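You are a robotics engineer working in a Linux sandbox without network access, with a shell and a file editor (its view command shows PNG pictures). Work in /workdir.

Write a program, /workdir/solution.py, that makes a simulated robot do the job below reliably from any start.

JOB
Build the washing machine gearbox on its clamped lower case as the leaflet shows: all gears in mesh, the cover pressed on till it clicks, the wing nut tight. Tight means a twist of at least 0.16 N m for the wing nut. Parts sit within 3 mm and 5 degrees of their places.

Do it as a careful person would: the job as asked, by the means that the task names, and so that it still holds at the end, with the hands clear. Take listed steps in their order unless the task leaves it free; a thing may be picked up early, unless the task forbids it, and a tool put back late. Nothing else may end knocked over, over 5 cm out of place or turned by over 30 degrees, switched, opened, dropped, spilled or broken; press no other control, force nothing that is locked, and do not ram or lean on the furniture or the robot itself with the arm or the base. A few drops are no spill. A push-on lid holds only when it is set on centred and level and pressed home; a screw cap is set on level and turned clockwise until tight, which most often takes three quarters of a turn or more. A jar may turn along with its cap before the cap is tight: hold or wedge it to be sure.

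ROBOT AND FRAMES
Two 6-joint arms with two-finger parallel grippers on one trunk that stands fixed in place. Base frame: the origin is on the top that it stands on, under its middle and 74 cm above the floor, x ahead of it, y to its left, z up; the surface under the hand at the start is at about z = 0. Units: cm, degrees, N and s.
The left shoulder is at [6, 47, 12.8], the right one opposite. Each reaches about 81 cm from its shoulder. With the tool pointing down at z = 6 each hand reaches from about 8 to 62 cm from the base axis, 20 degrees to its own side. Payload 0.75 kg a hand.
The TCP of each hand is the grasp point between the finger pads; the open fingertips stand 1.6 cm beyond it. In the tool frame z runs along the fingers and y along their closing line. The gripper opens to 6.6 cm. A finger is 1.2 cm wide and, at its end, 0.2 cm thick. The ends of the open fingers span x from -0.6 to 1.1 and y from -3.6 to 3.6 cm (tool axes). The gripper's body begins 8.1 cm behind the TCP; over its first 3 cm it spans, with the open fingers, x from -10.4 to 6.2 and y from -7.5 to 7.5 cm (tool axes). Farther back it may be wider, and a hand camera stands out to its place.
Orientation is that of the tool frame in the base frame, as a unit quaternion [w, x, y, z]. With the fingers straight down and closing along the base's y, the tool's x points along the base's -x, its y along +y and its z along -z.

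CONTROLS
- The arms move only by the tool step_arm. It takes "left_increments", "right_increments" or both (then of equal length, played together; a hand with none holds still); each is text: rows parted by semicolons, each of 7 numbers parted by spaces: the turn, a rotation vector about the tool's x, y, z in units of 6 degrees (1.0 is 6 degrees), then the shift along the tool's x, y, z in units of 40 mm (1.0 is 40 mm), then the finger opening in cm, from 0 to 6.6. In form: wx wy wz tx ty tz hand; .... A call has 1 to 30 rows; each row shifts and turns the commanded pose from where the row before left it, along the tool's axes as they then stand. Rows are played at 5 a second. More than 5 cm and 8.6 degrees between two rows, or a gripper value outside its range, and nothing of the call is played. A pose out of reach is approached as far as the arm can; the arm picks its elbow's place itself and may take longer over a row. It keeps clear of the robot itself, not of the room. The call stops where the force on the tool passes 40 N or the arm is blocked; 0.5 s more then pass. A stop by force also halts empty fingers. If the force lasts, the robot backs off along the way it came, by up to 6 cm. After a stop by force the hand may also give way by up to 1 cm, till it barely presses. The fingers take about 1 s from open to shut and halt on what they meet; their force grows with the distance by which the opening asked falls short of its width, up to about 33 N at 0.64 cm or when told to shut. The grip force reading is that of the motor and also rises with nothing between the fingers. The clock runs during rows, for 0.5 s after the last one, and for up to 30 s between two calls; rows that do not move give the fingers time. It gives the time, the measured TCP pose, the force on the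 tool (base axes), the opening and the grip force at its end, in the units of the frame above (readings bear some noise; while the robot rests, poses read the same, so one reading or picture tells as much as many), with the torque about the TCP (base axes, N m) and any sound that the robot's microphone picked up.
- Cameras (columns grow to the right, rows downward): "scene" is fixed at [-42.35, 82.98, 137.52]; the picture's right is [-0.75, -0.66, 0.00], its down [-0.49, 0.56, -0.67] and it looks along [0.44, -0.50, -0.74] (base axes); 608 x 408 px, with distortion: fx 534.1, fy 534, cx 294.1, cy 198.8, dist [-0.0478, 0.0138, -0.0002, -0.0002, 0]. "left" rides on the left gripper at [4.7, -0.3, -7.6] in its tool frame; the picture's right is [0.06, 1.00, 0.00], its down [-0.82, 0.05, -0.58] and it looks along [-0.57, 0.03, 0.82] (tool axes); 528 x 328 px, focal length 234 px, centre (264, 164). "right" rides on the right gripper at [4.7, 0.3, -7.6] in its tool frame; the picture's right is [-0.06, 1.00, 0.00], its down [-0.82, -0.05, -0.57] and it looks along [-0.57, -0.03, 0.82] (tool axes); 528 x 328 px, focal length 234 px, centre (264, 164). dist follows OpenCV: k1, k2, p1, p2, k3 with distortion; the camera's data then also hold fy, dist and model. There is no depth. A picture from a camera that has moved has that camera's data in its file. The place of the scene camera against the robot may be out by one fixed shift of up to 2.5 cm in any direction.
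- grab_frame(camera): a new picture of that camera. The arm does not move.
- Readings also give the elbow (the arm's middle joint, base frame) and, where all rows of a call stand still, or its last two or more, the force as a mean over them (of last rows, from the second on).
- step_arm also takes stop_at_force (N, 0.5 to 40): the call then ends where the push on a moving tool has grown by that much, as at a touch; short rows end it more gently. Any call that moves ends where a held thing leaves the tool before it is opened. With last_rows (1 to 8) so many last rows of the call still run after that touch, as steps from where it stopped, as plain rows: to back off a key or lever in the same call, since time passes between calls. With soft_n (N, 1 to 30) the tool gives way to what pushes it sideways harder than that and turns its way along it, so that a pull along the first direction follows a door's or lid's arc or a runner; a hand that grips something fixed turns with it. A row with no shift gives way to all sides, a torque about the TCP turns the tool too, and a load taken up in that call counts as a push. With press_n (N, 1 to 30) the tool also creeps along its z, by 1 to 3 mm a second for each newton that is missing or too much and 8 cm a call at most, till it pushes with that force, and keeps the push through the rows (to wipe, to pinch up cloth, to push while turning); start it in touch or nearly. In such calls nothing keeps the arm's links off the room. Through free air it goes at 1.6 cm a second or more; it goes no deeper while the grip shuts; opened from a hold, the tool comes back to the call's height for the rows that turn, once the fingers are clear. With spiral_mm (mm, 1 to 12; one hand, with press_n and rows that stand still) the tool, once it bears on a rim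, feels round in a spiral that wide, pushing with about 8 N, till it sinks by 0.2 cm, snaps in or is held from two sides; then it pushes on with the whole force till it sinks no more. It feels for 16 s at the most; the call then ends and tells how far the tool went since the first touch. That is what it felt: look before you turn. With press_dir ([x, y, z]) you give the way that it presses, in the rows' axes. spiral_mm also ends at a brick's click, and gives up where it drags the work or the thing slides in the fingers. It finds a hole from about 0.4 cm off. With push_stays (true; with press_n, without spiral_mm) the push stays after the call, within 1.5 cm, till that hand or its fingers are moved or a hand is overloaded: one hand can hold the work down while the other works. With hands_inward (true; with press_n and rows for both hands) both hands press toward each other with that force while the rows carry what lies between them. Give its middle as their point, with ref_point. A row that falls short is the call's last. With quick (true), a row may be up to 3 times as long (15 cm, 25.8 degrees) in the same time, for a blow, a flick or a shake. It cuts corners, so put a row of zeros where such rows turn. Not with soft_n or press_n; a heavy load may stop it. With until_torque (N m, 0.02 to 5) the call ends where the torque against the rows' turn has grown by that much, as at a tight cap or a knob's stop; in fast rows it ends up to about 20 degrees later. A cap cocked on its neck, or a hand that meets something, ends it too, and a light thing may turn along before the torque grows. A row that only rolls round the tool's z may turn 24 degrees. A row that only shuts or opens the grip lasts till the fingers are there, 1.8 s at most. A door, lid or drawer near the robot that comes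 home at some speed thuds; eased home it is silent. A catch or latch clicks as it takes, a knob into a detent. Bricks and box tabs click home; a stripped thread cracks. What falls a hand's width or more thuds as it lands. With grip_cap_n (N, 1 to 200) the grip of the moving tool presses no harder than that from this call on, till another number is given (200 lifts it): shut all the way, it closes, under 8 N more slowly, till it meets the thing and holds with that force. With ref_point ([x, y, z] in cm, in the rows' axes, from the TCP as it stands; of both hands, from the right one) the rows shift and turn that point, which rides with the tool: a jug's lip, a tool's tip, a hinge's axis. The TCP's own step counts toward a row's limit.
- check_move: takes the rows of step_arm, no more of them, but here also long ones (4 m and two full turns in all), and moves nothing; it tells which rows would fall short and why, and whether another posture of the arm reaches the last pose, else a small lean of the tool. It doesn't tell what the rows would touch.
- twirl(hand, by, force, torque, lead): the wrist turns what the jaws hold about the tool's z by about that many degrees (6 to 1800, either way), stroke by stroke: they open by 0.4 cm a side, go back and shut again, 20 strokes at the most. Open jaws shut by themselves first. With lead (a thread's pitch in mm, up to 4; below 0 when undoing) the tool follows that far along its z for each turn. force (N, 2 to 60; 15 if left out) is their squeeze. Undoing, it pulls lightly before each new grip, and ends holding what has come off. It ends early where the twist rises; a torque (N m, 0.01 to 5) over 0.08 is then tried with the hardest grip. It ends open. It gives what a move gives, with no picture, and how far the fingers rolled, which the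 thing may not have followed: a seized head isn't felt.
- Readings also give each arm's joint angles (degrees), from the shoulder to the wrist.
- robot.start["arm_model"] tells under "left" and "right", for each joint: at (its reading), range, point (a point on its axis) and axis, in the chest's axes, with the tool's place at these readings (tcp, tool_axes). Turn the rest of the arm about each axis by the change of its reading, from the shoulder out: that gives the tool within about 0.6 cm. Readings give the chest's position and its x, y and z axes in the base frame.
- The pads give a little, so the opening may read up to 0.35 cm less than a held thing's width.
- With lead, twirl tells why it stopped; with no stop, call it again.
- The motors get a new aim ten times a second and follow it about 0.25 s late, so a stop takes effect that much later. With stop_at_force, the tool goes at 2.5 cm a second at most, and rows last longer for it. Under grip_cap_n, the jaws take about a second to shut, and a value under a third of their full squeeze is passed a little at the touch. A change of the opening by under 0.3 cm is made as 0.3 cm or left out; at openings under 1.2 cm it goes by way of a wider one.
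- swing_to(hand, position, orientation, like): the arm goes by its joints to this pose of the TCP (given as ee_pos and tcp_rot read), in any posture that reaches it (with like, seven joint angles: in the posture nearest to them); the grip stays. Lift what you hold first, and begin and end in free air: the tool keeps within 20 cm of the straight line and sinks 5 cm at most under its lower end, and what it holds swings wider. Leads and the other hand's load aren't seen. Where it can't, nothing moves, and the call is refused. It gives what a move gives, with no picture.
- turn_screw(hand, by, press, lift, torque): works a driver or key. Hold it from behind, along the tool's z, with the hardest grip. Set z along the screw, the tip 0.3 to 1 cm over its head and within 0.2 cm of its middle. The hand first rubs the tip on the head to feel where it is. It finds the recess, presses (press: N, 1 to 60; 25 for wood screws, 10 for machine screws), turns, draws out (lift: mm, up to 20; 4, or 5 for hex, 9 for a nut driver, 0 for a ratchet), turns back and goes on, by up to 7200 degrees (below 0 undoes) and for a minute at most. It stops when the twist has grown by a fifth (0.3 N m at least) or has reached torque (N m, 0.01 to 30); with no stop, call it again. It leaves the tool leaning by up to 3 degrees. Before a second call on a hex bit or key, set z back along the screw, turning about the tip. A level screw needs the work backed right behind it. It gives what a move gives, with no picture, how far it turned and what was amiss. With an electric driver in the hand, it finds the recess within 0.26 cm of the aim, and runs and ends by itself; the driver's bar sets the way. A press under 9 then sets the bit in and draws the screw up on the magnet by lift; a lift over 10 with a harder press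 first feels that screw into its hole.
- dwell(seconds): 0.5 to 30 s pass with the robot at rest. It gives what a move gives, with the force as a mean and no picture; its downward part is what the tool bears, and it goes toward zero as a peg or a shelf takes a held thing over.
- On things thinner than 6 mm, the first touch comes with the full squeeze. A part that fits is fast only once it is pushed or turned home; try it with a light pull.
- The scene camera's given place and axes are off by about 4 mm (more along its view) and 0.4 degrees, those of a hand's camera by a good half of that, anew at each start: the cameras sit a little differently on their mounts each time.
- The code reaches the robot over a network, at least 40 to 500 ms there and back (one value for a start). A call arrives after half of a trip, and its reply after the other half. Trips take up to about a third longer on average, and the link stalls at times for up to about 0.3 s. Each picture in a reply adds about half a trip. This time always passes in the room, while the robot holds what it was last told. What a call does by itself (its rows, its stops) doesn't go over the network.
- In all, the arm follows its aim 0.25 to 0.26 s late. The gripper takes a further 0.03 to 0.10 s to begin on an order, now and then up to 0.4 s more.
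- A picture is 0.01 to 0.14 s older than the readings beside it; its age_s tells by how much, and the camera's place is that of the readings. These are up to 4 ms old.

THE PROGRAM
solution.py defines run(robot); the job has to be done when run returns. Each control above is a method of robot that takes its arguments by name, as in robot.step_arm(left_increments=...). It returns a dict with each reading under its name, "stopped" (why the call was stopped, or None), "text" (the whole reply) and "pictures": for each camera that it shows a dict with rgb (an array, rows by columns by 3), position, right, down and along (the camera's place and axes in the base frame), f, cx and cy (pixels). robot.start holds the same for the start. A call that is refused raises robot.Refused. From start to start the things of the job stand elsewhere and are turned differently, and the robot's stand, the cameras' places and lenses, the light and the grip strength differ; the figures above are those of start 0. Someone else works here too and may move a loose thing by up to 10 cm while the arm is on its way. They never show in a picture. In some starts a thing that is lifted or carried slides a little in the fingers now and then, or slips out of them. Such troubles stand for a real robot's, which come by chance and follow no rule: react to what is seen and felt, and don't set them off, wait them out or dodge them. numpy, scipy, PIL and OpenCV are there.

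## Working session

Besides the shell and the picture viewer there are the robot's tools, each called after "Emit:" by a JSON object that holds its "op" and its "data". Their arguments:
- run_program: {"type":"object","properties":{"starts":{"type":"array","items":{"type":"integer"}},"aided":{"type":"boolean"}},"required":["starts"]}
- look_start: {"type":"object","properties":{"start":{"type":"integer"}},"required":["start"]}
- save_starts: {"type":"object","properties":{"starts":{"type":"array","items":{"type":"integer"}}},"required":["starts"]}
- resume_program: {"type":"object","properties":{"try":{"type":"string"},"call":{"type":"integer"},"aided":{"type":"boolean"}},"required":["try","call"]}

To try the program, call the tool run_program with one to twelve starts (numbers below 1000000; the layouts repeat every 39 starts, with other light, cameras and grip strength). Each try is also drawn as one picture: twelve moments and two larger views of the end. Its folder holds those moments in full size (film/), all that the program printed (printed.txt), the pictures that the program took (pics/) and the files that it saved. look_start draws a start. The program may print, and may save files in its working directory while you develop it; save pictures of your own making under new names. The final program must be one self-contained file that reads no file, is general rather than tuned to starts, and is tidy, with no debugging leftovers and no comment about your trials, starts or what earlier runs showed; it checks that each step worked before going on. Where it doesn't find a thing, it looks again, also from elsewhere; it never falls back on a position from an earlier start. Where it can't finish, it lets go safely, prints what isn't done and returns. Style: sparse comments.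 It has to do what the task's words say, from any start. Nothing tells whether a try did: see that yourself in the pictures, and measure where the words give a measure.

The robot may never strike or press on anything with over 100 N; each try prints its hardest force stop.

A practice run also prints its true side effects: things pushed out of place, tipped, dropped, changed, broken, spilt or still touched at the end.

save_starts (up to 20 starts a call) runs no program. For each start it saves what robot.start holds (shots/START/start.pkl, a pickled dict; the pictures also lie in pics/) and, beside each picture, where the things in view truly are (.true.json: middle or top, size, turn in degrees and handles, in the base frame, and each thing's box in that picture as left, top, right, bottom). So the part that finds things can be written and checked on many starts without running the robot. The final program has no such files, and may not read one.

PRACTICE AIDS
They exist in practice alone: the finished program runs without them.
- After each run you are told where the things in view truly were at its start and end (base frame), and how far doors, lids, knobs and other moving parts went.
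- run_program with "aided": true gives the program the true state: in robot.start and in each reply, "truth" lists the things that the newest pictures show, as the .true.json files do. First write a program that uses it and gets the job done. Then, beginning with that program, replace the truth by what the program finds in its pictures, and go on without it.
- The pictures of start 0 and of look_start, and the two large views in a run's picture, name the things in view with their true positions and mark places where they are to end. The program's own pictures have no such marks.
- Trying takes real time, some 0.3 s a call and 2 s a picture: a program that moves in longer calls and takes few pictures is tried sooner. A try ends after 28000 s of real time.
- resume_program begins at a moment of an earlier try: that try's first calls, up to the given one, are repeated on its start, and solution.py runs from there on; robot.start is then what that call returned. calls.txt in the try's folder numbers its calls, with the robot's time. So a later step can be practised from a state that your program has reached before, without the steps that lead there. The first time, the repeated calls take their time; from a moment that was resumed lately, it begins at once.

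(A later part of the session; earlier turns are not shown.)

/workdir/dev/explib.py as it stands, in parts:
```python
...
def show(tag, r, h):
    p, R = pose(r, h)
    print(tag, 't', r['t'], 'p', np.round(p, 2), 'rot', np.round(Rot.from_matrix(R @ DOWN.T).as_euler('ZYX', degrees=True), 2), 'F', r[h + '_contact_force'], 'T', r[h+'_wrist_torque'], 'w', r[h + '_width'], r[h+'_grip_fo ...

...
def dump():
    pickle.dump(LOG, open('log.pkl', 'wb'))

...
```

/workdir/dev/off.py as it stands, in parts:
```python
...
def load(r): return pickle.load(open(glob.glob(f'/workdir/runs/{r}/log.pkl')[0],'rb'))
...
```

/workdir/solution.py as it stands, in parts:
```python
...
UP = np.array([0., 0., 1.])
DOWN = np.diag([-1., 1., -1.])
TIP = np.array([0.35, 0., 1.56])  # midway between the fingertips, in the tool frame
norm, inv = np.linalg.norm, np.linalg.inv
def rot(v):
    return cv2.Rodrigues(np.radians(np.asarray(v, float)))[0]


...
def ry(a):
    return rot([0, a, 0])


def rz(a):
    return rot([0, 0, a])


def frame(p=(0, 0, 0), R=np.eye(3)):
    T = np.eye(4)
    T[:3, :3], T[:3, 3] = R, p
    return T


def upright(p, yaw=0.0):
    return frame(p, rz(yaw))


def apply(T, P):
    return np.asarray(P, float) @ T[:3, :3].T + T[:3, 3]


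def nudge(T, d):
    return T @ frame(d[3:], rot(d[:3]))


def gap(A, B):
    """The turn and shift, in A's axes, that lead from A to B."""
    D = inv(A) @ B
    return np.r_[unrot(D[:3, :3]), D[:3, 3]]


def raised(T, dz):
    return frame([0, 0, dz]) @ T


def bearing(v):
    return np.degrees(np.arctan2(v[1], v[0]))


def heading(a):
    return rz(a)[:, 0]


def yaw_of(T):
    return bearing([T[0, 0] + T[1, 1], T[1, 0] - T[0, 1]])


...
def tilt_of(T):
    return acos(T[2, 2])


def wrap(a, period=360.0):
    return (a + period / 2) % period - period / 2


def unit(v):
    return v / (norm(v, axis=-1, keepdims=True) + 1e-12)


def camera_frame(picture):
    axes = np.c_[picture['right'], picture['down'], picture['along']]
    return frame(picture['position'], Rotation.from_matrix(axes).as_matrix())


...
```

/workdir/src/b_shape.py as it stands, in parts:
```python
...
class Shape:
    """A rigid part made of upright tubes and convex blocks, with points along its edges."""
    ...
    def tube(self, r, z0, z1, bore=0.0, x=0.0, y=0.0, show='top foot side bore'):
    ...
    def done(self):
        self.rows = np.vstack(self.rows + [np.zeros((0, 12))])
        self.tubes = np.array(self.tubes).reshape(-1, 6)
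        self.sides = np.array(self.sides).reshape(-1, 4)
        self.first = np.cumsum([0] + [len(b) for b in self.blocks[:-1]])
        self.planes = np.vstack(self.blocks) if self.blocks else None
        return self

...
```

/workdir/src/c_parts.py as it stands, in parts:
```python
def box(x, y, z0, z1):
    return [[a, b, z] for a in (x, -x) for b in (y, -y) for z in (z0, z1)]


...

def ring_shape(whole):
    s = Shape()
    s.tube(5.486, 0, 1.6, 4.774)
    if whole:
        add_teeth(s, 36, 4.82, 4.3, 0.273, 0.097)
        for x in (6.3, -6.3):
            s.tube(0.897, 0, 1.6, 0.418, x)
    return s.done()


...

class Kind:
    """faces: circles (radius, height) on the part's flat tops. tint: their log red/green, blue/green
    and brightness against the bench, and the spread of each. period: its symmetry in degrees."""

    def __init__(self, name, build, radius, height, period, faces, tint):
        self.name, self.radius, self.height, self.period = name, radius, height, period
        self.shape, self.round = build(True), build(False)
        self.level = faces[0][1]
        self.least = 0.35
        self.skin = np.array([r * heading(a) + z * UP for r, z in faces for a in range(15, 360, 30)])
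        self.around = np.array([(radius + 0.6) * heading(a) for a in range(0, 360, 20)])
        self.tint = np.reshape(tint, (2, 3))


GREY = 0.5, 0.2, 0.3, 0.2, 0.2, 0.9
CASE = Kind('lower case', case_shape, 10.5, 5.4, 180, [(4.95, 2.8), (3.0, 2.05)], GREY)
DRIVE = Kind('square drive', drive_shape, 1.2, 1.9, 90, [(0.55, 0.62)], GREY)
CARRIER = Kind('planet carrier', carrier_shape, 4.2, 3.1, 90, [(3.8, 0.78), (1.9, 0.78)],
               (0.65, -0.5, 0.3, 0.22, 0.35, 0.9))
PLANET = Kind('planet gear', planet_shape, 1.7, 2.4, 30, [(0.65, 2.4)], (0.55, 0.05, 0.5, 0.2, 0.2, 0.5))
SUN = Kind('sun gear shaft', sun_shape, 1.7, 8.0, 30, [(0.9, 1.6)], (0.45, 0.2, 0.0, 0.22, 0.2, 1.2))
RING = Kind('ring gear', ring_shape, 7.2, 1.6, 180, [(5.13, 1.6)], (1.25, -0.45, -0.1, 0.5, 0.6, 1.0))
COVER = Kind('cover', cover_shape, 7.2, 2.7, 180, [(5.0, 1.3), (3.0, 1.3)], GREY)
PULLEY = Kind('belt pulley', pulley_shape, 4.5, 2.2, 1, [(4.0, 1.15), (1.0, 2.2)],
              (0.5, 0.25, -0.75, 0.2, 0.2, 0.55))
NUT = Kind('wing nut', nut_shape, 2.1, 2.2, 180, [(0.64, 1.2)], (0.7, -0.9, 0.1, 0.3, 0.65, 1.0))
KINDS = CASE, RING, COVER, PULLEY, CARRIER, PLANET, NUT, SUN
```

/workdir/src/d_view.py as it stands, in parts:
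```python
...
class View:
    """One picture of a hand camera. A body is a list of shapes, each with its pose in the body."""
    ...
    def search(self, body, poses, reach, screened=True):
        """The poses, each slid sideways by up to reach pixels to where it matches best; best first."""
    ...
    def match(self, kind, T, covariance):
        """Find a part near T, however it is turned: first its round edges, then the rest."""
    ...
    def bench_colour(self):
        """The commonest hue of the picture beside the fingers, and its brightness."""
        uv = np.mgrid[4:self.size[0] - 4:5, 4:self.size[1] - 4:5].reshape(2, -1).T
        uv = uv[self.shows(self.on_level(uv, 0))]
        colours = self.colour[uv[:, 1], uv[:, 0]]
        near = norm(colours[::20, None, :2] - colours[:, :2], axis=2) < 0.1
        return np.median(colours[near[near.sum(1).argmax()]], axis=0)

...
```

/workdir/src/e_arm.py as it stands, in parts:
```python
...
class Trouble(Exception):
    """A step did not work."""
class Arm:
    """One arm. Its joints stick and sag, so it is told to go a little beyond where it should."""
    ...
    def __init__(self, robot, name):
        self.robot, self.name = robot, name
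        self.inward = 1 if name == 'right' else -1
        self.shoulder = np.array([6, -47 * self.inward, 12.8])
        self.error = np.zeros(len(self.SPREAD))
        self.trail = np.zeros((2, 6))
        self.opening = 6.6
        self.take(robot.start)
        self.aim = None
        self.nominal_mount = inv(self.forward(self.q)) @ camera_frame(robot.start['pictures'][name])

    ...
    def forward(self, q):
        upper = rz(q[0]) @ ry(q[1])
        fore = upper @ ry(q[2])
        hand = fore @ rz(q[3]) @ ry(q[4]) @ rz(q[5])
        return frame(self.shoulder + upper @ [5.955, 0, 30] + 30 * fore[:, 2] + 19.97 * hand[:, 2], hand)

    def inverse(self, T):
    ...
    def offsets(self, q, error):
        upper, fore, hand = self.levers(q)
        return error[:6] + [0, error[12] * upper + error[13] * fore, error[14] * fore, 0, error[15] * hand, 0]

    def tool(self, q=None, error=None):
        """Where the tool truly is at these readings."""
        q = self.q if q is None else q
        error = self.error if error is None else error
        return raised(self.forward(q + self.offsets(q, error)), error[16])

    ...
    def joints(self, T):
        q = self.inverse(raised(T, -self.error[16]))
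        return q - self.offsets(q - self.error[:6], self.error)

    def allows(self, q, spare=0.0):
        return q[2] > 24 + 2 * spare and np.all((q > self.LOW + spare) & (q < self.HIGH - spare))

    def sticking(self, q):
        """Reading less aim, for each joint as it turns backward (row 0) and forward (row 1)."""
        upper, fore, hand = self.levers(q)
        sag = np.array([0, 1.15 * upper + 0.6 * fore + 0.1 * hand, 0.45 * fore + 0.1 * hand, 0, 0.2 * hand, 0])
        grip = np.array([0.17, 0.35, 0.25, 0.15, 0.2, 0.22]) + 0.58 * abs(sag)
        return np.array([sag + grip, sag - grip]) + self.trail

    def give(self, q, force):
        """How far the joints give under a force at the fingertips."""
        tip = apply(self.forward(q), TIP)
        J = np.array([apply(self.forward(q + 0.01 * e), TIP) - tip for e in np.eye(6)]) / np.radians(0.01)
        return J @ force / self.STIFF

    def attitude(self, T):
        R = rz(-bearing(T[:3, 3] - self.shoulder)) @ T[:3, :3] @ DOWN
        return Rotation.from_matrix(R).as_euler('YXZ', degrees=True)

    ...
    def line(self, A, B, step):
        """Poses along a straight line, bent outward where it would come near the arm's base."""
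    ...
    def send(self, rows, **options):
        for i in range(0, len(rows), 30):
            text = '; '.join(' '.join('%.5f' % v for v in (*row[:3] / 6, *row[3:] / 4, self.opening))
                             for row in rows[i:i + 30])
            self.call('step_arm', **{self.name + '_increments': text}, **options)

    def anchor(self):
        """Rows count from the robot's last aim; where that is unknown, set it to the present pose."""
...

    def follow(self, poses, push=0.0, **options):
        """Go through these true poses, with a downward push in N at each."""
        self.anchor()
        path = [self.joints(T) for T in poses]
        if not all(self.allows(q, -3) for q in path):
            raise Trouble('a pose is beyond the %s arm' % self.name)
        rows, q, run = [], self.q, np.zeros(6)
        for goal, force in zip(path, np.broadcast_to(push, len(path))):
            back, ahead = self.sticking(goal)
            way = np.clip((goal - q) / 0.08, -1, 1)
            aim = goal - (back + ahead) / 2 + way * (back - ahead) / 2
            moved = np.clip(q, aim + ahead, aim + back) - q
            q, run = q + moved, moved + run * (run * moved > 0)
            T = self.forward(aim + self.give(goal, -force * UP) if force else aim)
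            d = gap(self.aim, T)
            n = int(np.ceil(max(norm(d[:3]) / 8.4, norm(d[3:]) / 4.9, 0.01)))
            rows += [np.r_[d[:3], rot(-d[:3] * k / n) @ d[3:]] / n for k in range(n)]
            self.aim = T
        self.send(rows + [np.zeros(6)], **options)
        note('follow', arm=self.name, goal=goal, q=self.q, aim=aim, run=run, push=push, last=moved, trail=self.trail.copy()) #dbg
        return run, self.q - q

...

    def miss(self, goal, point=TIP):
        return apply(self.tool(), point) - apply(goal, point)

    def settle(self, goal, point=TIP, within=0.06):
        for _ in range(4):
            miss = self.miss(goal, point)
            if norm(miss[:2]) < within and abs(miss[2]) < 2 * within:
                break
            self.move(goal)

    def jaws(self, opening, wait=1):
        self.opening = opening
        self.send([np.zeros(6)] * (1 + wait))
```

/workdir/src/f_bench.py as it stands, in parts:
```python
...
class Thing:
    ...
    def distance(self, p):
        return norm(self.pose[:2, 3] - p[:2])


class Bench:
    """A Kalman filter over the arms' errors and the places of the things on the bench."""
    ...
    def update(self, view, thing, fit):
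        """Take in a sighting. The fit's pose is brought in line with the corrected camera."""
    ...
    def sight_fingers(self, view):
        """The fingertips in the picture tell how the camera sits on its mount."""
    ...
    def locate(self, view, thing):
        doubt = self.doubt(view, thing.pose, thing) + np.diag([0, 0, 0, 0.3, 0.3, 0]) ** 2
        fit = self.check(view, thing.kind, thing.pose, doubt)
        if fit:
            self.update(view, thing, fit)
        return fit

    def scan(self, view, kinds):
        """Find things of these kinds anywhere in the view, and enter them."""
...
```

```bash
cd /workdir && python3 - <<'E'
import re
p='src/e_arm.py'; s=open(p).read()
old=s[s.index('    def follow(self'):s.index('    def miss(self')]
new='''    def follow(self, poses, push=0.0, relax=True, **options):
        """Go through these true poses, with a downward push in N at each. Relaxed, the arm does not creep on."""
        self.anchor()
        path = [self.joints(T) for T in poses]
        if not all(self.allows(q, -3) for q in path):
            raise Trouble('a pose is beyond the %s arm' % self.name)
        aims, q, way, run = [], self.q, np.zeros(6), np.zeros(6)
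        for goal, force in zip(path, np.broadcast_to(push, len(path))):
            back, ahead = self.sticking(goal)
            way = np.clip(way + (goal - q) / 0.06, -1, 1)
            q, run = goal, goal - q + run * (run * (goal - q) >= 0)
            calm = goal - (back + ahead) / 2
            aims.append(calm + way * (back - ahead) / 2 + (self.give(goal, -force * UP) if force else 0))
        rows = []
        for aim in aims + (aims[-1:] * 4 + [calm] if relax else aims[-1:]):
            T = self.forward(aim)
            d = gap(self.aim, T)
            n = int(np.ceil(max(norm(d[:3]) / 8.4, norm(d[3:]) / 4.9, 0.01)))
            rows += [np.r_[d[:3], rot(-d[:3] * k / n) @ d[3:]] / n for k in range(n)]
            self.aim = T
        self.send(rows, **options)
        note('follow', arm=self.name, goal=goal, q=self.q, aim=aims[-1], run=run, push=push, relax=relax, way=way, trail=self.trail.copy()) #dbg
        for j in np.flatnonzero(relax * abs(run) > 0.4):
            self.trail[int(run[j] > 0), j] += 0.4 * np.clip(self.q[j] - q[j], -0.4, 0.4)

    def move(self, *goals, step=2.0, **options):
        poses = [self.tool()]
        for goal in goals:
            poses += self.line(poses[-1], goal, step) + [goal] * int(norm(gap(poses[-1], goal)[3:]) > 3)
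        self.follow(poses[1:], **options)

    def rest(self):
        self.follow([self.tool()], relax=False)

'''
s=s.replace(old,new)
s=s.replace('''    def jaws(self, opening, wait=1):
        self.opening = opening
''','''    def jaws(self, opening, wait=1):
        self.opening = min(opening, 6.6)
''')
s=s.replace('''        self.aim = None
        self.nominal_mount''','''        self.aim = self.bench = self.load = None
        self.nominal_mount''')
s=s.replace('''        q = self.inverse(raised(T, -self.error[16]))
        return q - self.offsets(q - self.error[:6], self.error)''','''        q = self.inverse(raised(T, -self.error[16]))
        return q - self.offsets(q - self.offsets(q, self.error), self.error)''')
open(p,'w').write(s)

p='src/c_parts.py'; s=open(p).read()
s=s[:s.index('class Kind:')]+'''class Kind:
    """period: its symmetry in degrees. least: the share of its edges that a sighting must show.
    faces: circles (radius, height) on its flat tops. tint: their log red/green, blue/green and
    brightness against the bench, and the spread of each."""

    def __init__(self, name, build, radius, height, period, least, faces, tint):
        self.name, self.radius, self.height, self.period, self.least = name, radius, height, period, least
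        self.shape, self.round = build(True), build(False)
        self.level = faces[0][1]
        self.skin = np.array([r * heading(a) + z * UP for r, z in faces for a in range(15, 360, 30)])
        self.around = np.array([(radius + 0.6) * heading(a) for a in range(0, 360, 20)])
        self.tint = np.reshape(tint, (2, 3))

    def handling(self, width, holds, seat, entries):
        """holds: fingertip places, each with the way the hand faces. seat: the height of its foot in
        the gearbox. entries: the heights above that at which it goes onto something."""
        self.width, self.holds, self.seat, self.entries = width, holds, seat, entries


def by_the_hub(z):
    return [(z * UP, a) for a in range(0, 360, 15)]


GREY = 0.5, 0.2, 0.3, 0.2, 0.2, 0.9
CASE = Kind('lower case', case_shape, 10.5, 5.4, 180, 0.62, [(4.95, 2.8), (3.0, 2.05)], GREY)
DRIVE = Kind('square drive', drive_shape, 1.2, 1.9, 90, 0.4, [(0.55, 0.62)], GREY)
CARRIER = Kind('planet carrier', carrier_shape, 4.2, 3.1, 90, 0.56, [(3.8, 0.78), (1.9, 0.78)],
               (0.65, -0.5, 0.3, 0.22, 0.35, 0.9))
PLANET = Kind('planet gear', planet_shape, 1.7, 2.4, 30, 0.39, [(0.65, 2.4)], (0.55, 0.05, 0.5, 0.2, 0.2, 0.5))
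SUN = Kind('sun gear shaft', sun_shape, 1.7, 8.0, 30, 0.4, [(0.9, 1.6)], (0.45, 0.2, 0.0, 0.22, 0.2, 1.2))
RING = Kind('ring gear', ring_shape, 7.2, 1.6, 180, 0.4, [(5.13, 1.6)], (1.25, -0.45, -0.1, 0.5, 0.6, 1.0))
COVER = Kind('cover', cover_shape, 7.2, 2.7, 180, 0.62, [(5.0, 1.3), (3.0, 1.3)], GREY)
PULLEY = Kind('belt pulley', pulley_shape, 4.5, 2.2, 1, 0.58, [(4.0, 1.15), (1.0, 2.2)],
              (0.5, 0.25, -0.75, 0.2, 0.2, 0.55))
NUT = Kind('wing nut', nut_shape, 2.1, 2.2, 180, 0.48, [(0.64, 1.2)], (0.7, -0.9, 0.1, 0.3, 0.65, 1.0))

CARRIER.handling(5.04, [(2.128 * heading(a) + 1.15 * UP, a + b) for a in range(45, 360, 90) for b in (0, 180)],
                 2.05, [1.9, 0.62])
PLANET.handling(1.77, by_the_hub(1.75), 2.83, [2.25])
SUN.handling(1.2, by_the_hub(3.0), 2.83, [2.4, 1.6])
RING.handling(1.19, [(4.89 * heading(a) + 0.55 * UP, a + b) for a in range(45, 360, 90) for b in (90, -90)],
              2.8, [8.0, 2.55, 1.6])
COVER.handling(2.79, by_the_hub(1.6), 4.4, [6.45, 3.0, 0.95])
PULLEY.handling(2.98, by_the_hub(1.0), 7.4, [3.45])
NUT.handling(1.7, [(0.35 * UP, 0), (0.35 * UP, 180)], 9.6, [1.25])
ORDER = [CARRIER] + [PLANET] * 4 + [SUN, RING, COVER, PULLEY, NUT]
KINDS = CASE, RING, COVER, PULLEY, CARRIER, PLANET, NUT, SUN
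'''
s=s.replace('''def ring_shape(whole):''','''def gear_blank():
    s = Shape()
    s.tube(1.7, 0, 1.5, show='')
    return s.done()


def ring_shape(whole):''')
open(p,'w').write(s)
E
cat > src/g_plan.py <<'E'


# ---------------------------------------------------------------- grips and ways

FINGER = np.array([[x, y, z] for x, y, z in ((0.35, 0.2, 1.56), (-0.7, 1.1, -0.5), (1.3, 1.1, -0.5),
                                             (-1.5, 2.2, -3), (1.8, 2.2, -3), (-2.4, 2.8, -5.5), (2.7, 2.8, -5.5))])
PALM = np.array([[x, k * y, -8.1] for k in (1, -1) for x, y in ((-10.4, 2.5), (-6.5, 2.5), (-3, 7.5), (3, 7.5), (6.2, 2.5))])
POSTS = [(-2, 0, 9, 100), (6, 47, 10, 14), (6, -47, 10, 14)]  # the robot's own mast and bases: x, y, radius, top


def hand_at(point, facing, lean):
    """The tool in a part's frame, leaning about its closing line so that the pads stay upright."""
    return frame(point + 0.4 * abs(np.sin(np.radians(lean))) * UP, rz(facing) @ ry(-lean) @ DOWN) @ frame(-TIP)


def crowding(T, opening, obstacles):
    """How far the hand at T reaches into the margin round these upright cylinders."""
    finger = FINGER + [0, opening / 2, 0]
    P = apply(T, np.vstack([finger, finger * [1, -1, 1], PALM]))
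    x, y, r, top = np.array(obstacles + POSTS, float).T[:, :, None]
    clear = np.maximum(np.hypot(P[:, 0] - x, P[:, 1] - y) - r, P[:, 2] - top)
    return max(0.0, 1.2 - clear.min())


def strain(arm, T, lift):
    """How awkward the tool pose T is, if the arm must also be able to rise from it."""
    low, high = arm.joints(T), arm.joints(raised(T, lift))
    if not (arm.allows(low, 2) and arm.allows(high, 1)):
        return np.inf
    return ((low[5] / 90) ** 2 + (low[3] / 45) ** 2 + (max(0, -10 - min(low[1], high[1])) / 6) ** 2
            + (max(0, 40 - high[2]) / 12) ** 2)


def eased(arm, T):
    """T, leant inward or outward as far as the arm needs to pass there."""
    side = np.cross(UP, unit((T[:3, 3] - arm.shoulder) * [1, 1, 0]))
    for lean in sorted(range(-40, 42, 2), key=abs):
        leant = frame(T[:3, 3], rot(lean * side) @ T[:3, :3])
        q = arm.joints(leant)
        if arm.allows(q) and q[1] > -25:
            return leant
    return T


def pickups(arm, kind, T, obstacles, leans=(0, 8, -8, 16, -16, 24, -24)):
    """The ways to take a part that stands at T, as (cost, tool in the part's frame), best first."""
    found = []
    for (point, facing), lean in itertools.product(kind.holds, leans):
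        G = hand_at(point, facing, lean)
        cost = strain(arm, T @ G, kind.height - point[2] + 3) + (lean / 12) ** 2
        if cost < np.inf:
            found.append((cost + 6 * crowding(T @ G, kind.width + 2, obstacles) ** 2, G))
    return sorted(found, key=lambda pair: pair[0])


def placing(arm, kind, G, seats):
    """Of these seats for a part held as G, the easiest, as (cost, seat)."""
    return min(((strain(arm, T @ G, kind.entries[0] + 1.2), T) for T in seats), key=lambda pair: pair[0])


def way_to(arm, goal, obstacles, hang=0.0, radius=0.0):
    """Poses that lead over the obstacles to the goal, for a load that hangs so far below the fingertips."""
    start = arm.tool()
    level = [start] + arm.line(start, goal, 2.5)
    x, y, r, top = np.array(obstacles, float).T
    poses = []
    for T in level:
        tip = apply(T, TIP)
        beside = np.hypot(x - tip[0], y - tip[1]) - r - max(radius, arm.width / 2 + 1.5) - 1.5
        height = max(3.1, (top - 2 * np.maximum(beside, 0)).max()) + 1.3 + hang
        poses.append(eased(arm, raised(T, max(0, height - tip[2]))))
    rise, sink = arm.line(start, poses[0], 2.0), arm.line(poses[-1], goal, 2.0)
    return [eased(arm, T) for T in rise + poses + poses[-1:] + sink] + [goal]
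E
cat > src/h_job.py <<'E'


# ---------------------------------------------------------------- the job

class Load:
    """A held part and its pose in the tool frame."""

    PLAY = np.array([1.5, 3.0, 3.0, 0.1, 0.06, 0.1])  # about and along the tool's axes, at the fingertips

    def __init__(self, kind, pose):
        self.kind, self.pose = kind, pose
        self.covariance = self.play()
        self.score = 0.0

    def play(self):
        J = np.array([gap(self.pose, nudge(frame(TIP), 1e-3 * e) @ frame(-TIP) @ self.pose)
                      for e in np.diag(self.PLAY)]) / 1e-3
        return J.T @ J

    def sight(self, view):
        """Follow the part in the fingers; False if it does not show there."""
        body, T = [(self.kind.shape, frame())], view.tool @ self.pose
        fit = view.fit(body, T, T, self.play())
        if fit.score < max(self.kind.least, 0.85 * self.score):
            starts = [view.tool @ frame(TIP, ry(a) @ rz(b)) @ frame(-TIP) @ self.pose
                      for a in range(-18, 19, 6) for b in range(-12, 13, 6)]
            others = [view.fit(body, S, S, 4 * self.play()) for S in view.search(body, starts, 20)[:4]]
            fit = max([fit] + [f for f in others if f.score > 1.1 * fit.score], key=lambda f: f.score)
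        note('fit', kind='held ' + self.kind.name, fit=fit.__dict__.copy(), rel=gap(T, fit.pose)) #dbg
        if fit.score < 0.7 * self.kind.least:
            return False
        surprise = gap(T, fit.pose)
        noise = inv(fit.information / 2 + 1e-3 * np.eye(6)) + np.diag([0.3, 0.3, 0.2, 0.02, 0.02, 0.03]) ** 2
        prior = self.covariance + 0.01 * self.play()
        if surprise @ np.linalg.solve(prior + noise, surprise) > 16:
            say('slid', surprise) #dbg
            prior = prior + 9 * self.play()
        gain = prior @ inv(prior + noise)
        self.pose, self.covariance, self.score = nudge(self.pose, gain @ surprise), prior - gain @ prior, fit.score
        view.screens.append((self.kind.shape, view.tool @ self.pose))
        return True


class Job:
    SURVEY = (60, 40, -15), (80, 28, -28), (32, 38, -15), (5, 28, -28)  # azimuth, radius, lean

    def __init__(self, robot):
        self.robot = robot
        self.arms = Arm(robot, 'right'), Arm(robot, 'left')
        self.bench = Bench(self.arms)
        self.todo = list(ORDER)
        self.built = []  # kinds with their poses in the case's frame
        self.case = self.main = self.drive = None
        self.busy = self.arms[1]

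    # ---- looking

    def look(self, arm):
        picture = self.robot.grab_frame(camera=arm.name)['pictures'][arm.name]
        arm.q = arm.inverse(camera_frame(picture) @ inv(arm.nominal_mount))
        view = View(picture, arm)
        note('view', arm=arm.name, q=arm.q, width=arm.width, error=arm.error, load=arm.load and arm.load.pose) #dbg
        if arm.bench is None:
            arm.bench = view.bench_colour()
        if arm.load and not arm.load.sight(view):
            raise Trouble('the %s does not show in the fingers' % arm.load.kind.name)
        return view

    def loose(self, kind):
        return [t for t in self.bench.things if t.kind is kind]

    def weed(self):
        """Keep only the best-attested things, as many as there can be."""
        kept, wanted = [], self.todo + [CASE]
        for t in sorted(self.bench.things, key=lambda t: -t.evidence - 10 * (t.kind.radius > 3)):
            if t.kind in wanted and all(k.distance(t.pose[:3, 3]) > 0.6 * (k.kind.radius + t.kind.radius) for k in kept):
                wanted.remove(t.kind)
                kept.append(t)
        self.bench.things = kept
        return wanted

    def survey(self):
        for arm in self.arms:
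            self.use(arm)
            for azimuth, radius, lean in self.SURVEY:
                arm.move(arm.pose(azimuth * arm.inward, radius, 22, (-lean, 0, 0)), step=3.0)
                view = self.look(arm)
                self.bench.sight_fingers(view)
                self.bench.scan(view, KINDS)
        missing = self.weed()
        say('survey misses', [k.name for k in missing]) #dbg
        if CASE in missing:
            raise Trouble('the lower case is nowhere to be seen')
        self.case = self.loose(CASE)[0]
        self.main = min(self.arms, key=lambda arm: self.case.distance(arm.shoulder))

    def gearbox(self):
        body = [(CASE.shape, frame())]
        for kind, at in self.built:
            body += [(kind.round, at), (gear_blank(), at)] if kind in (PLANET, SUN) else [(kind.shape, at)]
        return body

    def sight_case(self, view):
        """The case's pose as it shows in this view."""
        body, T = self.gearbox(), self.case.pose
        doubt = self.bench.doubt(view, T, self.case)
        reach = int(np.clip(3 * np.sqrt(doubt[3, 3] + doubt[4, 4]) * view.f / norm(T[:3, 3] - view.eye), 4, 30))
        fits = [view.fit(body, S, T, doubt) for S in [T] + view.search(body, [T], reach)]
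        fit = max(fits, key=lambda f: f.score)
        note('fit', kind='gearbox', fit=fit.__dict__.copy(), rel=gap(T, fit.pose)) #dbg
        if fit.score < 0.45 or fit.length < 150:
            return self.case.pose
        self.bench.update(view, self.case, fit)
        weight = np.linalg.solve(fit.information / 2 + inv(Bench.UNMODELLED), fit.information / 2)
        return nudge(self.case.pose, weight @ gap(self.case.pose, fit.pose))

    def sight_on_case(self, view, case, kind, at):
        """How a part that belongs at this place in the gearbox truly sits, or None."""
        screens = view.screens
        view.screens = screens + [(k.shape, case @ T) for k, T in self.built if T is not at]
        fit = view.match(kind, case @ at, np.diag([1.5, 1.5, 3, 0.05, 0.05, 0.25]) ** 2)
        view.screens = screens
        note('fit', kind='seated ' + kind.name, fit=fit.__dict__.copy(), rel=gap(case @ at, fit.pose)) #dbg
        say('seated', kind.name, '%.2f' % fit.score, gap(case @ at, fit.pose)) #dbg
        return inv(case) @ fit.pose if fit.score > 0.8 * kind.least else None

    # ---- moving about

    def obstacles(self, but=None):
        things = [(*t.pose[:2, 3], t.kind.radius, t.kind.height) for t in self.bench.things if t not in (but, self.case)]
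        x, y = self.case.pose[:2, 3]
        dowels = [(*apply(self.case.pose, [6.3 * k, 0, 0])[:2], 0.9, 5.4) for k in (1, -1)]
        corners = [(*apply(self.case.pose, p)[:2], 2.5, 1.0) for p in box(6.4, 4.4, 0, 0)[::2]]
        parts = [(*(self.case.pose @ at)[:2, 3], min(kind.radius, 5.5), kind.seat + kind.height) for kind, at in self.built]
        return things + [(x, y, 5.5, 2.8)] + dowels + corners + parts

    def travel(self, arm, goal):
        hang = radius = 0.0
        if arm.load:
            offset = (arm.tool() @ arm.load.pose)[:3, 3] - apply(arm.tool(), TIP)
            hang, radius = max(0.0, -offset[2]), arm.load.kind.radius + norm(offset[:2])
        arm.follow(way_to(arm, goal, self.obstacles(), hang, radius))

    def park(self, arm):
        here = arm.tool()
        arm.move(eased(arm, raised(here, max(0, 16 - here[2, 3]))), arm.pose(10 * arm.inward, 36, 24), step=3.0)

    def use(self, arm):
        """Only one arm at a time is over the work."""
        if self.busy is not arm:
            self.park(self.busy)
            self.busy = arm

    # ---- picking

    def seats(self, kind):
        """Where a part of this kind may go next, in the case's frame, turned so that its teeth mesh."""
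        c = self.drive
        if kind is PLANET:
            pins = [3.01 * heading(c + a) + kind.seat * UP for a in range(0, 360, 90)]
            free = [p for p in pins if all(norm(at[:2, 3] - p[:2]) > 1 for _, at in self.built)]
            place = max(free, key=lambda p: norm(apply(self.case.pose, p) - self.main.shoulder))
        else:
            place = kind.seat * UP
        phase = {CARRIER: c, PLANET: 15 - 2 * c, SUN: 4 * c}.get(kind, 0)
        return [upright(place, phase + a) for a in range(0, 360, 15 if kind in (PULLEY, NUT) else kind.period)]

    def direct_grip(self, kind, T, obstacles):
        """The best grip with which the main arm can take a part from T straight to its seat."""
        seats = [self.case.pose @ at for at in self.seats(kind)]
        grips = pickups(self.main, kind, T, obstacles, *([(0,)] if kind is NUT else []))
        best = np.inf, None
        for cost, G in grips:
            if cost < best[0]:
                best = min(best, (cost + placing(self.main, kind, G, seats)[0], G), key=lambda pair: pair[0])
        return best

    def staging(self, thing):
        """An arm, a grip and a free spot that bring a part within easy reach of the main arm."""
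        kind, obstacles = thing.kind, self.obstacles(thing)
        x, y, r, _ = np.array(obstacles + POSTS).T
        plans = []
        for arm in self.arms:
            grips = pickups(arm, kind, thing.pose, obstacles, range(-32, 49, 8))[:6]
            for spot in itertools.product(np.arange(8, 40, 1.5), np.arange(-30, 30, 1.5)) if grips else ():
                room = (np.hypot(x - spot[0], y - spot[1]) - r).min() - kind.radius
                reach = norm(spot - self.main.shoulder[:2])
                if room > 1.2 and 30 < reach < 57 and spot[0] < self.case.pose[0, 3] + 4:
                    ease = max(0, 4 - room) ** 2 + (max(0, reach - 50) / 3) ** 2 + thing.distance(np.array(spot)) / 30
                    swing = bearing(spot - arm.shoulder[:2]) - bearing(thing.pose[:3, 3] - arm.shoulder)
                    for cost, G in grips:
                        twist = arm.attitude(thing.pose @ G)[2]
                        plans.append((ease + cost / 2, arm, G, upright([*spot, 0], yaw_of(thing.pose) + swing - twist)))
        best = np.inf, None
        for cost, arm, G, T in sorted(plans, key=lambda plan: plan[0]):
            if cost < best[0]:
                cost += strain(arm, T @ G, kind.height + 3) + 6 * crowding(T @ G, kind.width + 2, obstacles) ** 2
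                best = min(best, (cost, (arm, G, T)), key=lambda pair: pair[0])
        return best

    def follow_up(self, arm, thing):
        if not self.bench.locate(self.look(arm), thing):
            self.bench.things.remove(thing)
            raise Trouble('the %s is not where it was' % thing.kind.name)

    def pick(self, arm, thing, G):
        kind = thing.kind
        self.use(arm)
        above = kind.height - apply(G, TIP)[2]
        facing = yaw_of(thing.pose)

        def goal(lift):
            turn = wrap(facing - yaw_of(thing.pose)) if kind in (PLANET, SUN, PULLEY) else \
                kind.period * np.round(wrap(facing - yaw_of(thing.pose)) / kind.period)
            return raised(thing.pose @ frame(R=rz(turn)) @ G, lift)

        arm.opening = 6.6
        self.travel(arm, eased(arm, goal(above + 4)))
        self.follow_up(arm, thing)
        arm.opening = min(6.6, kind.width + 2)
        arm.move(goal(above + 0.8))
        self.follow_up(arm, thing)
        arm.settle(goal(above + 0.8), within=0.15)
        arm.move(goal(0.15), step=0.6)
        self.follow_up(arm, thing)
        arm.settle(goal(0))
        say('grasp', kind.name, arm.name, 'miss', arm.miss(goal(0)), 'q', arm.q.round(), truth_gap(kind, thing.pose)) #dbg
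        pose = inv(arm.tool()) @ thing.pose
        aside = apply(inv(arm.tool()) @ goal(0), TIP)[1]
        arm.jaws(0.0, 2)
        say('width %.2f' % arm.width) #dbg
        if abs(arm.width - kind.width + 0.15) > 0.45:
            raise Trouble('the fingers did not close on the %s as they should' % kind.name)
        self.bench.things.remove(thing)
        arm.load = Load(kind, frame([0, -aside, 0]) @ pose)
        arm.move(raised(arm.tool(), 1.5), step=0.6)
        self.look(arm)
        say('held %.2f' % arm.load.score, gap(frame([0, -aside, 0]) @ pose, arm.load.pose), truth_gap(kind, arm.tool() @ arm.load.pose)) #dbg

    def release(self, arm, spread=1.2):
        """Let go of the load and rise clear of it."""
        kind, T = arm.load.kind, arm.tool() @ arm.load.pose
        arm.rest()
        arm.jaws(arm.width + spread)
        arm.load = None
        arm.move(raised(arm.tool(), T[2, 3] + kind.height + 1.2 - apply(arm.tool(), TIP)[2]), step=0.8)
        return T

    def put_down(self, arm, T):
        kind = arm.load.kind
        self.travel(arm, raised(T, 1.5) @ inv(arm.load.pose))
        self.look(arm)
        arm.move(raised(T, -0.3) @ inv(arm.load.pose), step=0.3, relax=False)
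        thing = self.bench.add(kind, self.release(arm), 0.5)
        self.follow_up(arm, thing)

    def fetch(self, kind):
        """Get a part of this kind into the main hand."""
        for _ in range(3):
            if not self.loose(kind):
                raise Trouble('no %s is to be seen' % kind.name)
            plans = [(*self.direct_grip(kind, t.pose, self.obstacles(t)), t) for t in self.loose(kind)]
            cost, G, thing = min(plans, key=lambda plan: plan[0])
            say('plan', kind.name, thing.pose[:2, 3], 'cost %.1f' % cost) #dbg
            detour, plan = self.staging(thing) if cost > 4.5 else (np.inf, None)
            if G is not None and cost < detour + 3:
                return self.pick(self.main, thing, G)
            if plan is None:
                break
            arm, G, T = plan
            say('stage', arm.name, T[:2, 3], 'cost %.1f' % detour) #dbg
            self.pick(arm, thing, G)
            self.put_down(arm, T)
        raise Trouble('the %s is out of reach' % kind.name)

    # ---- fitting

    def height(self, seat):
        return (self.main.tool() @ self.main.load.pose)[2, 3] - seat[2, 3]

    def line_up(self, at, lift):
        """Hold the part true over its seat; gives the seat as last seen."""
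        arm = self.main
        for _ in range(3):
            seat = self.sight_case(self.look(arm)) @ at
            goal, foot = raised(seat, lift) @ inv(arm.load.pose), arm.load.pose[:3, 3]
            miss = norm(arm.miss(goal, foot))
            say('line up', arm.miss(goal, foot), truth_gap(arm.load.kind, arm.tool() @ arm.load.pose, seat @ inv(at))) #dbg
            arm.settle(goal, foot)
            if miss < 0.3:
                break
        return seat

    def lower(self, seat, lift, twist):
        """Go down to this height over the seat, twisting to and fro; gives the height reached."""
        arm, start = self.main, self.height(seat)
        n = int(max(start - lift, 0) / 0.15) + 4
        heights = np.r_[np.linspace(start, lift, n)[1:], [lift] * 4]
        turns = twist * np.sin(np.pi / 2 * np.arange(len(heights))[::-1])
        arm.follow([seat @ upright(z * UP, a) @ inv(arm.load.pose) for z, a in zip(heights, turns)], relax=False)
        say('lower %.2f -> %.2f' % (lift, self.height(seat)), gap(seat, arm.tool() @ arm.load.pose)[:5], arm.reply[arm.name + '_contact_force']) #dbg
        return self.height(seat)

    def enter(self, seat, entry, twist):
        """Peck round the spot till the part sinks past this height; gives the seat that was felt."""
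        arm = self.main
        rounds = [(0, 0)] + [(0.12, a) for a in range(0, 720, 144)] + [(0.25, a) for a in range(0, 1080, 135)]
        for r, a in rounds:
            tried = frame(r * heading(a)) @ seat
            if r:
                arm.move(raised(arm.tool(), 0.3), step=0.3)
            arm.settle(raised(tried, entry + 0.3) @ inv(arm.load.pose), arm.load.pose[:3, 3])
            if self.lower(tried, entry - 0.6, twist) < entry - 0.3:
                return tried
        raise Trouble('the %s does not go in' % arm.load.kind.name)

    def insert(self):
        arm, kind = self.main, self.main.load.kind
        seats = [self.case.pose @ at for at in self.seats(kind)]
        at = inv(self.case.pose) @ placing(arm, kind, inv(arm.load.pose), seats)[1]
        over = raised(self.case.pose @ at, kind.entries[0] + 1.2) @ inv(arm.load.pose)
        if kind in (CARRIER, COVER, PULLEY):
            self.travel(arm, raised(frame(over[:3, 0] * [8, 8, 0]) @ over, 1.5 * (kind is CARRIER)))
            self.sight_case(self.look(arm))
            over = raised(self.case.pose @ at, kind.entries[0] + 1.2) @ inv(arm.load.pose)
        self.travel(arm, over)
        seat = self.line_up(at, kind.entries[0] + 0.4)
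        for entry in kind.entries:
            seat = self.enter(seat, entry, 8 / kind.radius)
        self.lower(seat, -0.3, 8 / kind.radius)
        self.look(arm) #dbg
        say('down', truth_gap(kind, self.case.pose @ at, self.case.pose)) #dbg
        if kind is COVER:
            for push in (5, 10, 15, 20, 25):
                arm.follow([raised(seat, -0.1) @ inv(arm.load.pose)] * 3, push, relax=False)
                say('push', push, '%.2f' % self.height(seat), arm.reply[arm.name + '_contact_force']) #dbg
        self.release(arm, 0.8)
        view = self.look(arm)
        self.sight_on_case(view, self.sight_case(view), kind, at)
        say('TRUTH', truth_gap(kind, self.case.pose @ at, self.case.pose)) #dbg
        self.built.append((kind, at))

    def inspect_drive(self):
        arm = self.main
        self.use(arm)
        facing = bearing(self.case.pose[:3, 3] - arm.shoulder)
        for turn, back, z in ((35, 5, 10), (-35, 5, 10), (0, 2, 7)):
            place = self.case.pose[:3, 3] - back * heading(facing + turn) + z * UP
            self.travel(arm, eased(arm, hand_at(place, facing + turn, 0)))
            view = self.look(arm)
            case = self.sight_case(view)
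            at = self.sight_on_case(view, case, DRIVE, frame(2.05 * UP))
        self.drive = wrap(yaw_of(at), 90)

    def build(self):
        if self.case is None:
            self.survey()
            self.inspect_drive()
        while self.todo:
            checkpoint(self) #dbg
            self.fetch(self.todo[0])
            self.insert()
            self.todo.pop(0)


def run(robot):
    job = Job(robot)
    job = restore(job) #dbg
    job.build()
E
cat > dev/dbg.py <<'E'


import pickle, traceback, time, base64, zlib, io
LOG = []
np.set_printoptions(precision=2, suppress=True, linewidth=200)
TRUTH = {}
OUT = open('say.txt', 'w')
def note(tag, **k):
    if 'reply' in k: k['reply'] = {a: b for a, b in k['reply'].items() if a not in ('pictures', 'truth')}
    LOG.append(dict(tag=tag, **k))
def say(*a):
    print('[%d %.0fs]' % (SPY.n, SPY.t), *a, file=OUT, flush=True)
def truth_gap(kind, T, case=None):
    """truth less estimate (relative to the case if given): x y z, yaw, true tilt"""
    c = [t for t in TRUTH.get('now') or [] if kind.name in t['name']]
    if not c: return ''
    mid = apply(T, [0, 0, kind.height / 2])
    t = min(c, key=lambda t: norm(mid - t['centre']))
    d, y = t['centre'] - mid, t['yaw'] - yaw_of(T)
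    if case is not None and 'case' in TRUTH:
        d[:2] -= np.array(TRUTH['case']['centre'][:2]) - case[:2, 3]; y -= wrap(TRUTH['case']['yaw'] - yaw_of(case), 180)
    return '{T %s yaw %.0f tilt %s/%.1f foot %s}' % (d, wrap(y, kind.period), t['tilt'], tilt_of(T), t['foot_top_z'][0])
def extra_text(r):
    return [l for l in r['text'].split('\n') if not l.startswith(('t:', 'left_', 'right_', 'chest', 'left joints', 'right joints'))]
class Spy:
    def __init__(s, robot): s.robot = robot; s.start = robot.start; s.Refused = robot.Refused; s.n = 0; s.t = 0
    def __getattr__(s, name):
        f = getattr(s.robot, name)
        def g(**k):
            try: r = f(**k)
            except s.Refused as e:
                s.n += 1; say('REFUSED', name, e); raise
            s.n += 1; s.t = r.get('t', s.t)
            if name == 'grab_frame':
                note('pic', n=s.n, cam=k['camera'], pic=r['pictures'][k['camera']], truth=r.get('truth'))
                TRUTH['now'] = r.get('truth')
                for t in r.get('truth') or []:
                    if 'lower case' in t['name']: TRUTH['case'] = t
            elif extra_text(r) or r['stopped']: say('TEXT', r['stopped'], extra_text(r))
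            return r
        return g
class _P(pickle.Pickler):
    def persistent_id(s, o):
        if isinstance(o, Kind): return 'K' + [k for k, v in globals().items() if v is o][0]
        if isinstance(o, Spy): return 'KSPY'
        if isinstance(o, type) and globals().get(o.__name__) is o and o.__module__ == Job.__module__: return 'K' + o.__name__
class _U(pickle.Unpickler):
    def persistent_load(s, k): return globals()[k[1:]]
def checkpoint(job, tag=''):
    b = io.BytesIO(); _P(b, 2).dump((job, SPY.n, TRUTH))
    open('ck_%d.pkl' % SPY.n, 'wb').write(b.getvalue())
    say('==== checkpoint', tag or job.todo[0].name)
def restore(job):
    if 'RESUME' not in globals(): return job
    job, SPY.n, t = _U(io.BytesIO(zlib.decompress(base64.b64decode(RESUME)))).load(); TRUTH.update(t)
    return job
_run = run
def run(robot):
    global SPY
    SPY = Spy(robot)
    note('start', start={k: v for k, v in robot.start.items()})
    t0 = time.time()
    try: _run(SPY)
    except Exception as e: say(traceback.format_exc()); print('EXC', repr(e))
    finally:
        print('wall %.0f cpu %.0f pics %d' % (time.time() - t0, time.process_time(), sum(e['tag'] == 'pic' for e in LOG)))
        pickle.dump(LOG, open('log.pkl', 'wb'))
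E
sed -i "/print('STOP'/d" src/e_arm.py
cat > build.py <<'E'
"""build.py [final | dev [checkpoint.pkl] [extra.py]]"""
import sys, glob, base64, zlib
s = ''.join(open(f).read() for f in sorted(glob.glob('/workdir/src/*.py')))
if 'final' in sys.argv:
    s = ''.join(l for l in s.splitlines(True) if not l.rstrip().endswith('#dbg'))
else:
    for a in sys.argv[1:]:
        if a.endswith('.pkl'): s += '\nRESUME = %r\n' % base64.b64encode(zlib.compress(open(a, 'rb').read()))
        if a.endswith('.py'): s += open(a).read()
    s += open('/workdir/dev/dbg.py').read()
compile(s, 'solution.py', 'exec')
open('/workdir/solution.py', 'w').write(s)
print(len(s.splitlines()), 'lines')
E
python3 build.py; python3 - <<'E'
import json,glob
import numpy as np
for s in range(20):
    d={}
    for f in glob.glob(f'/workdir/shots/{s}/pics/*.true.json'):
        for t in json.load(open(f)): d[t['name'],tuple(t['centre'])]=t
    print(s,' '.join('%s:%.0f'%(n.split()[-1][:4] if 'gear' != n.split()[-1] else n[:4],np.hypot(c[0]-6,c[1]+47)) for n,c in sorted(d) if any(k in n for k in('gear','carr','pull','nut','case'))))
E
```

```text
1399 linesTraceback (most recent call last):
  File "<stdin>", line 6, in <module>
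TypeError: string indices must be integers, not 'str'
```

Emit:
{"op": "run_program", "data": {"starts": [3,8,9,0], "aided": true}}

```text
start 3: the program ran to its end; ended at 235 s after 89 calls; force stops 0; side effects: none; picture: runs/011_start3/film.png
truly, at the start (base frame, cm): planet carrier middle [17.2, -6.9, 1.6], turned 21.0 degrees; planet gear middle [7.4, -10.0, 1.2], turned 127.0 degrees; planet gear middle [27.7, -4.0, 1.2], turned -81.0 degrees; planet gear middle [23.7, 12.5, 1.2], turned 138.0 degrees; planet gear middle [37.0, -24.9, 1.2], turned -138.0 degrees; sun gear shaft middle [15.5, 15.1, 4.0], turned 112.0 degrees; ring gear middle [43.3, 12.5, 0.8], turned -21.0 degrees; belt pulley middle [12.1, -29.1, 1.1], turned -165.0 degrees; gearbox cover middle [32.0, -40.2, 1.4], turned 8.0 degrees; wing nut middle [16.9, -17.8, 1.1], turned 158.0 degrees; buzzer middle [32.7, 30.5, 1.8], turned -90.0 degrees; leaflet middle [53.8, -21.0, 13.3], turned -90.0 degrees; white relay middle [27.7, 31.7, 1.9], turned -90.0 degrees; control card middle [32.7, 36.0, 2.5], turned -90.0 degrees; pink parts block middle [27.7, 37.5, 1.2], turned -90.0 degrees
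truly, at the end (base frame, cm): planet carrier middle [28.7, -21.0, 3.8], turned 0.0 degrees; planet gear middle [7.4, -10.0, 1.2], turned 127.0 degrees; planet gear middle [28.8, -18.0, 4.2], turned -97.0 degrees; planet gear middle [23.7, 12.5, 1.2], turned 138.0 degrees; planet gear middle [37.0, -24.9, 1.2], turned -138.0 degrees; sun gear shaft middle [15.5, 15.1, 4.0], turned 112.0 degrees; ring gear middle [43.3, 12.5, 0.8], turned -21.0 degrees; belt pulley middle [12.1, -29.1, 1.1], turned -165.0 degrees; gearbox cover middle [32.0, -40.2, 1.4], turned 8.0 degrees; wing nut middle [16.9, -17.8, 1.1], turned 158.0 degrees; leaflet middle [53.8, -21.0, 13.3], turned -90.0 degrees; black film capacitor middle [32.7, 43.0, 2.5], turned -90.0 degrees; control card middle [32.7, 36.0, 2.5], turned -90.0 degrees; blue can capacitor middle [27.7, 43.7, 2.4], turned -90.0 degrees; buzzer middle [32.7, 30.5, 1.8], turned -90.0 degrees; rectifier module middle [27.7, 38.0, 2.1], turned -90.0 degrees
EXC Trouble('the planet gear is not where it was')
wall 215 cpu 75 pics 31

start 8: the program ran to its end; ended at 392 s after 171 calls; force stops 0; side effects: none; picture: runs/011_start8/film.png
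truly, at the start (base frame, cm): planet carrier middle [38.7, 11.3, 1.6], turned 0.0 degrees; planet gear middle [37.2, -0.6, 1.2], turned -177.0 degrees; planet gear middle [23.6, 3.1, 1.2], turned -27.0 degrees; planet gear middle [17.8, -15.9, 1.2], turned 152.0 degrees; planet gear middle [14.5, 5.4, 1.2], turned -114.0 degrees; sun gear shaft middle [26.5, 20.1, 4.0], turned -128.0 degrees; ring gear middle [40.7, 29.1, 0.8], turned 88.0 degrees; belt pulley middle [24.7, -52.7, 1.1], turned 47.0 degrees; gearbox cover middle [6.9, -26.7, 1.4], turned -80.0 degrees; wing nut middle [43.1, -30.0, 1.1], turned 130.0 degrees; leaflet middle [58.8, -11.0, 13.3], turned -90.0 degrees; buzzer middle [37.7, 40.5, 1.8], turned -90.0 degrees; white relay middle [32.7, 41.7, 1.9], turned -90.0 degrees; control card middle [37.7, 46.0, 2.5], turned -90.0 degrees; pink parts block middle [32.7, 47.5, 1.2], turned -90.0 degrees; blue can capacitor middle [32.7, 53.7, 2.4], turned -90.0 degrees
truly, at the end (base frame, cm): planet carrier middle [33.7, -11.0, 3.8], turned -2.0 degrees; planet gear middle [33.6, -14.0, 4.2], turned 145.0 degrees; planet gear middle [36.7, -11.1, 4.2], turned -68.0 degrees; planet gear middle [33.8, -8.0, 4.2], turned 155.0 degrees; planet gear middle [30.7, -10.9, 4.2], turned -150.0 degrees; sun gear shaft middle [26.5, 20.1, 4.0], turned -128.0 degrees; ring gear middle [40.7, 29.1, 0.8], turned 88.0 degrees; belt pulley middle [24.7, -52.7, 1.1], turned 47.0 degrees; gearbox cover middle [6.9, -26.7, 1.4], turned -80.0 degrees; wing nut middle [43.1, -30.0, 1.1], turned 130.0 degrees; buzzer middle [37.7, 40.5, 1.8], turned -90.0 degrees; control card middle [37.7, 46.0, 2.5], turned -90.0 degrees; white relay middle [32.7, 41.7, 1.9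], turned -90.0 degrees; leaflet middle [58.8, -11.0, 13.3], turned -90.0 degrees; rectifier module middle [32.7, 48.0, 2.1], turned -90.0 degrees; black film capacitor middle [37.7, 53.0, 2.5], turned -90.0 degrees
EXC Trouble('the right arm stopped: stopped in row 4 (right hand): the held thing left the tool; the commanded pose is now the measured one')
wall 322 cpu 82 pics 50

start 9: the program ran to its end; ended at 232 s after 89 calls; force stops 0; side effects: none; picture: runs/011_start9/film.png
truly, at the start (base frame, cm): planet carrier middle [28.1, -6.7, 1.6], turned -142.0 degrees; planet gear middle [26.9, -33.9, 1.2], turned -79.0 degrees; planet gear middle [19.1, -29.7, 1.2], turned 39.0 degrees; planet gear middle [26.1, 14.8, 1.2], turned -125.0 degrees; planet gear middle [17.5, -1.4, 1.2], turned 30.0 degrees; sun gear shaft middle [21.3, -20.3, 4.0], turned -161.0 degrees; ring gear middle [42.2, 18.0, 0.8], turned 165.0 degrees; belt pulley middle [30.6, -57.2, 1.1], turned 95.0 degrees; gearbox cover middle [36.8, -39.5, 1.4], turned -94.0 degrees; wing nut middle [9.3, -31.6, 1.1], turned 170.0 degrees; leaflet middle [57.7, -13.7, 13.3], turned -90.0 degrees; buzzer middle [37.7, 30.5, 1.8], turned -90.0 degrees; white relay middle [32.7, 31.7, 1.9], turned -90.0 degrees; control card middle [37.7, 36.0, 2.5], turned -90.0 degrees; rectifier module middle [32.7, 38.0, 2.1], turned -90.0 degrees; pink parts block middle [32.7, 37.5, 1.2], turned -90.0 degrees
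truly, at the end (base frame, cm): planet carrier middle [33.7, -21.0, 3.8], turned -179.0 degrees; planet gear middle [26.9, -33.9, 1.2], turned -79.0 degrees; planet gear middle [19.1, -29.7, 1.2], turned 39.0 degrees; planet gear middle [26.1, 14.8, 1.2], turned -125.0 degrees; planet gear middle [36.8, -20.9, 4.2], turned -8.0 degrees; sun gear shaft middle [21.3, -20.3, 4.0], turned -161.0 degrees; ring gear middle [42.2, 18.0, 0.8], turned 165.0 degrees; belt pulley middle [30.6, -57.2, 1.1], turned 95.0 degrees; gearbox cover middle [36.8, -39.5, 1.4], turned -94.0 degrees; wing nut middle [9.3, -31.6, 1.1], turned 170.0 degrees; black film capacitor middle [37.7, 43.0, 2.5], turned -90.0 degrees; control card middle [37.7, 36.0, 2.5], turned -90.0 degrees; blue can capacitor middle [32.7, 43.7, 2.4], turned -90.0 degrees; rectifier module middle [32.7, 38.0, 2.1], turned -90.0 degrees; buzzer middle [37.7, 30.5, 1.8], turned -90.0 degrees; pink parts block middle [32.7, 37.5, 1.2], turned -90.0 degrees
EXC Trouble('the planet gear is not where it was')
wall 216 cpu 74 pics 31

start 0: the program ran to its end; ended at 887 s after 412 calls; force stops 0; side effects: none; picture: runs/011_start0/film.png
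truly, at the start (base frame, cm): planet carrier middle [31.4, 9.4, 1.6], turned -66.0 degrees; planet gear middle [29.1, 20.6, 1.2], turned -68.0 degrees; planet gear middle [30.4, -2.4, 1.2], turned -14.0 degrees; planet gear middle [14.5, 9.4, 1.2], turned 40.0 degrees; planet gear middle [27.4, -12.6, 1.2], turned 21.0 degrees; sun gear shaft middle [19.9, -0.1, 4.0], turned -171.0 degrees; ring gear middle [45.6, 26.4, 0.8], turned 55.0 degrees; belt pulley middle [27.4, -23.2, 1.1], turned -93.0 degrees; gearbox cover middle [40.1, -29.2, 1.4], turned -98.0 degrees; wing nut middle [18.8, -27.0, 1.1], turned -15.0 degrees; leaflet middle [62.6, -7.0, 13.3], turned -88.0 degrees; buzzer middle [42.7, 45.5, 1.8], turned -90.0 degrees; white relay middle [37.7, 46.7, 1.9], turned -90.0 degrees
truly, at the end (base frame, cm): planet carrier middle [38.7, -6.0, 3.8], turned -89.0 degrees; planet gear middle [38.8, -9.0, 4.2], turned -88.0 degrees; planet gear middle [35.7, -6.0, 4.2], turned -1.0 degrees; sun gear shaft middle [38.7, -6.0, 7.0], turned -179.0 degrees; ring gear middle [38.8, -5.9, 3.8], turned 70.0 degrees; belt pulley middle [38.7, -6.0, 8.7], turned -93.0 degrees; gearbox cover middle [38.7, -6.0, 6.0], turned -28.0 degrees; wing nut middle [38.7, -6.0, 11.7], turned 60.0 degrees; buzzer middle [42.7, 45.5, 1.8], turned -90.0 degrees; white relay middle [37.7, 46.7, 1.9], turned -90.0 degrees; leaflet middle [62.6, -7.0, 13.3], turned -88.0 degrees; control card middle [42.7, 51.0, 2.5], turned -90.0 degrees; rectifier module middle [37.7, 53.0, 2.1], turned -90.0 degrees; ceramic fuse middle [32.7, 52.5, 2.1], turned -90.0 degrees; pink parts block middle [37.7, 52.5, 1.2], turned -90.0 degrees; black film capacitor middle [42.7, 58.0, 2.5],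 turned -90.0 degrees
wall 713 cpu 127 pics 106
```

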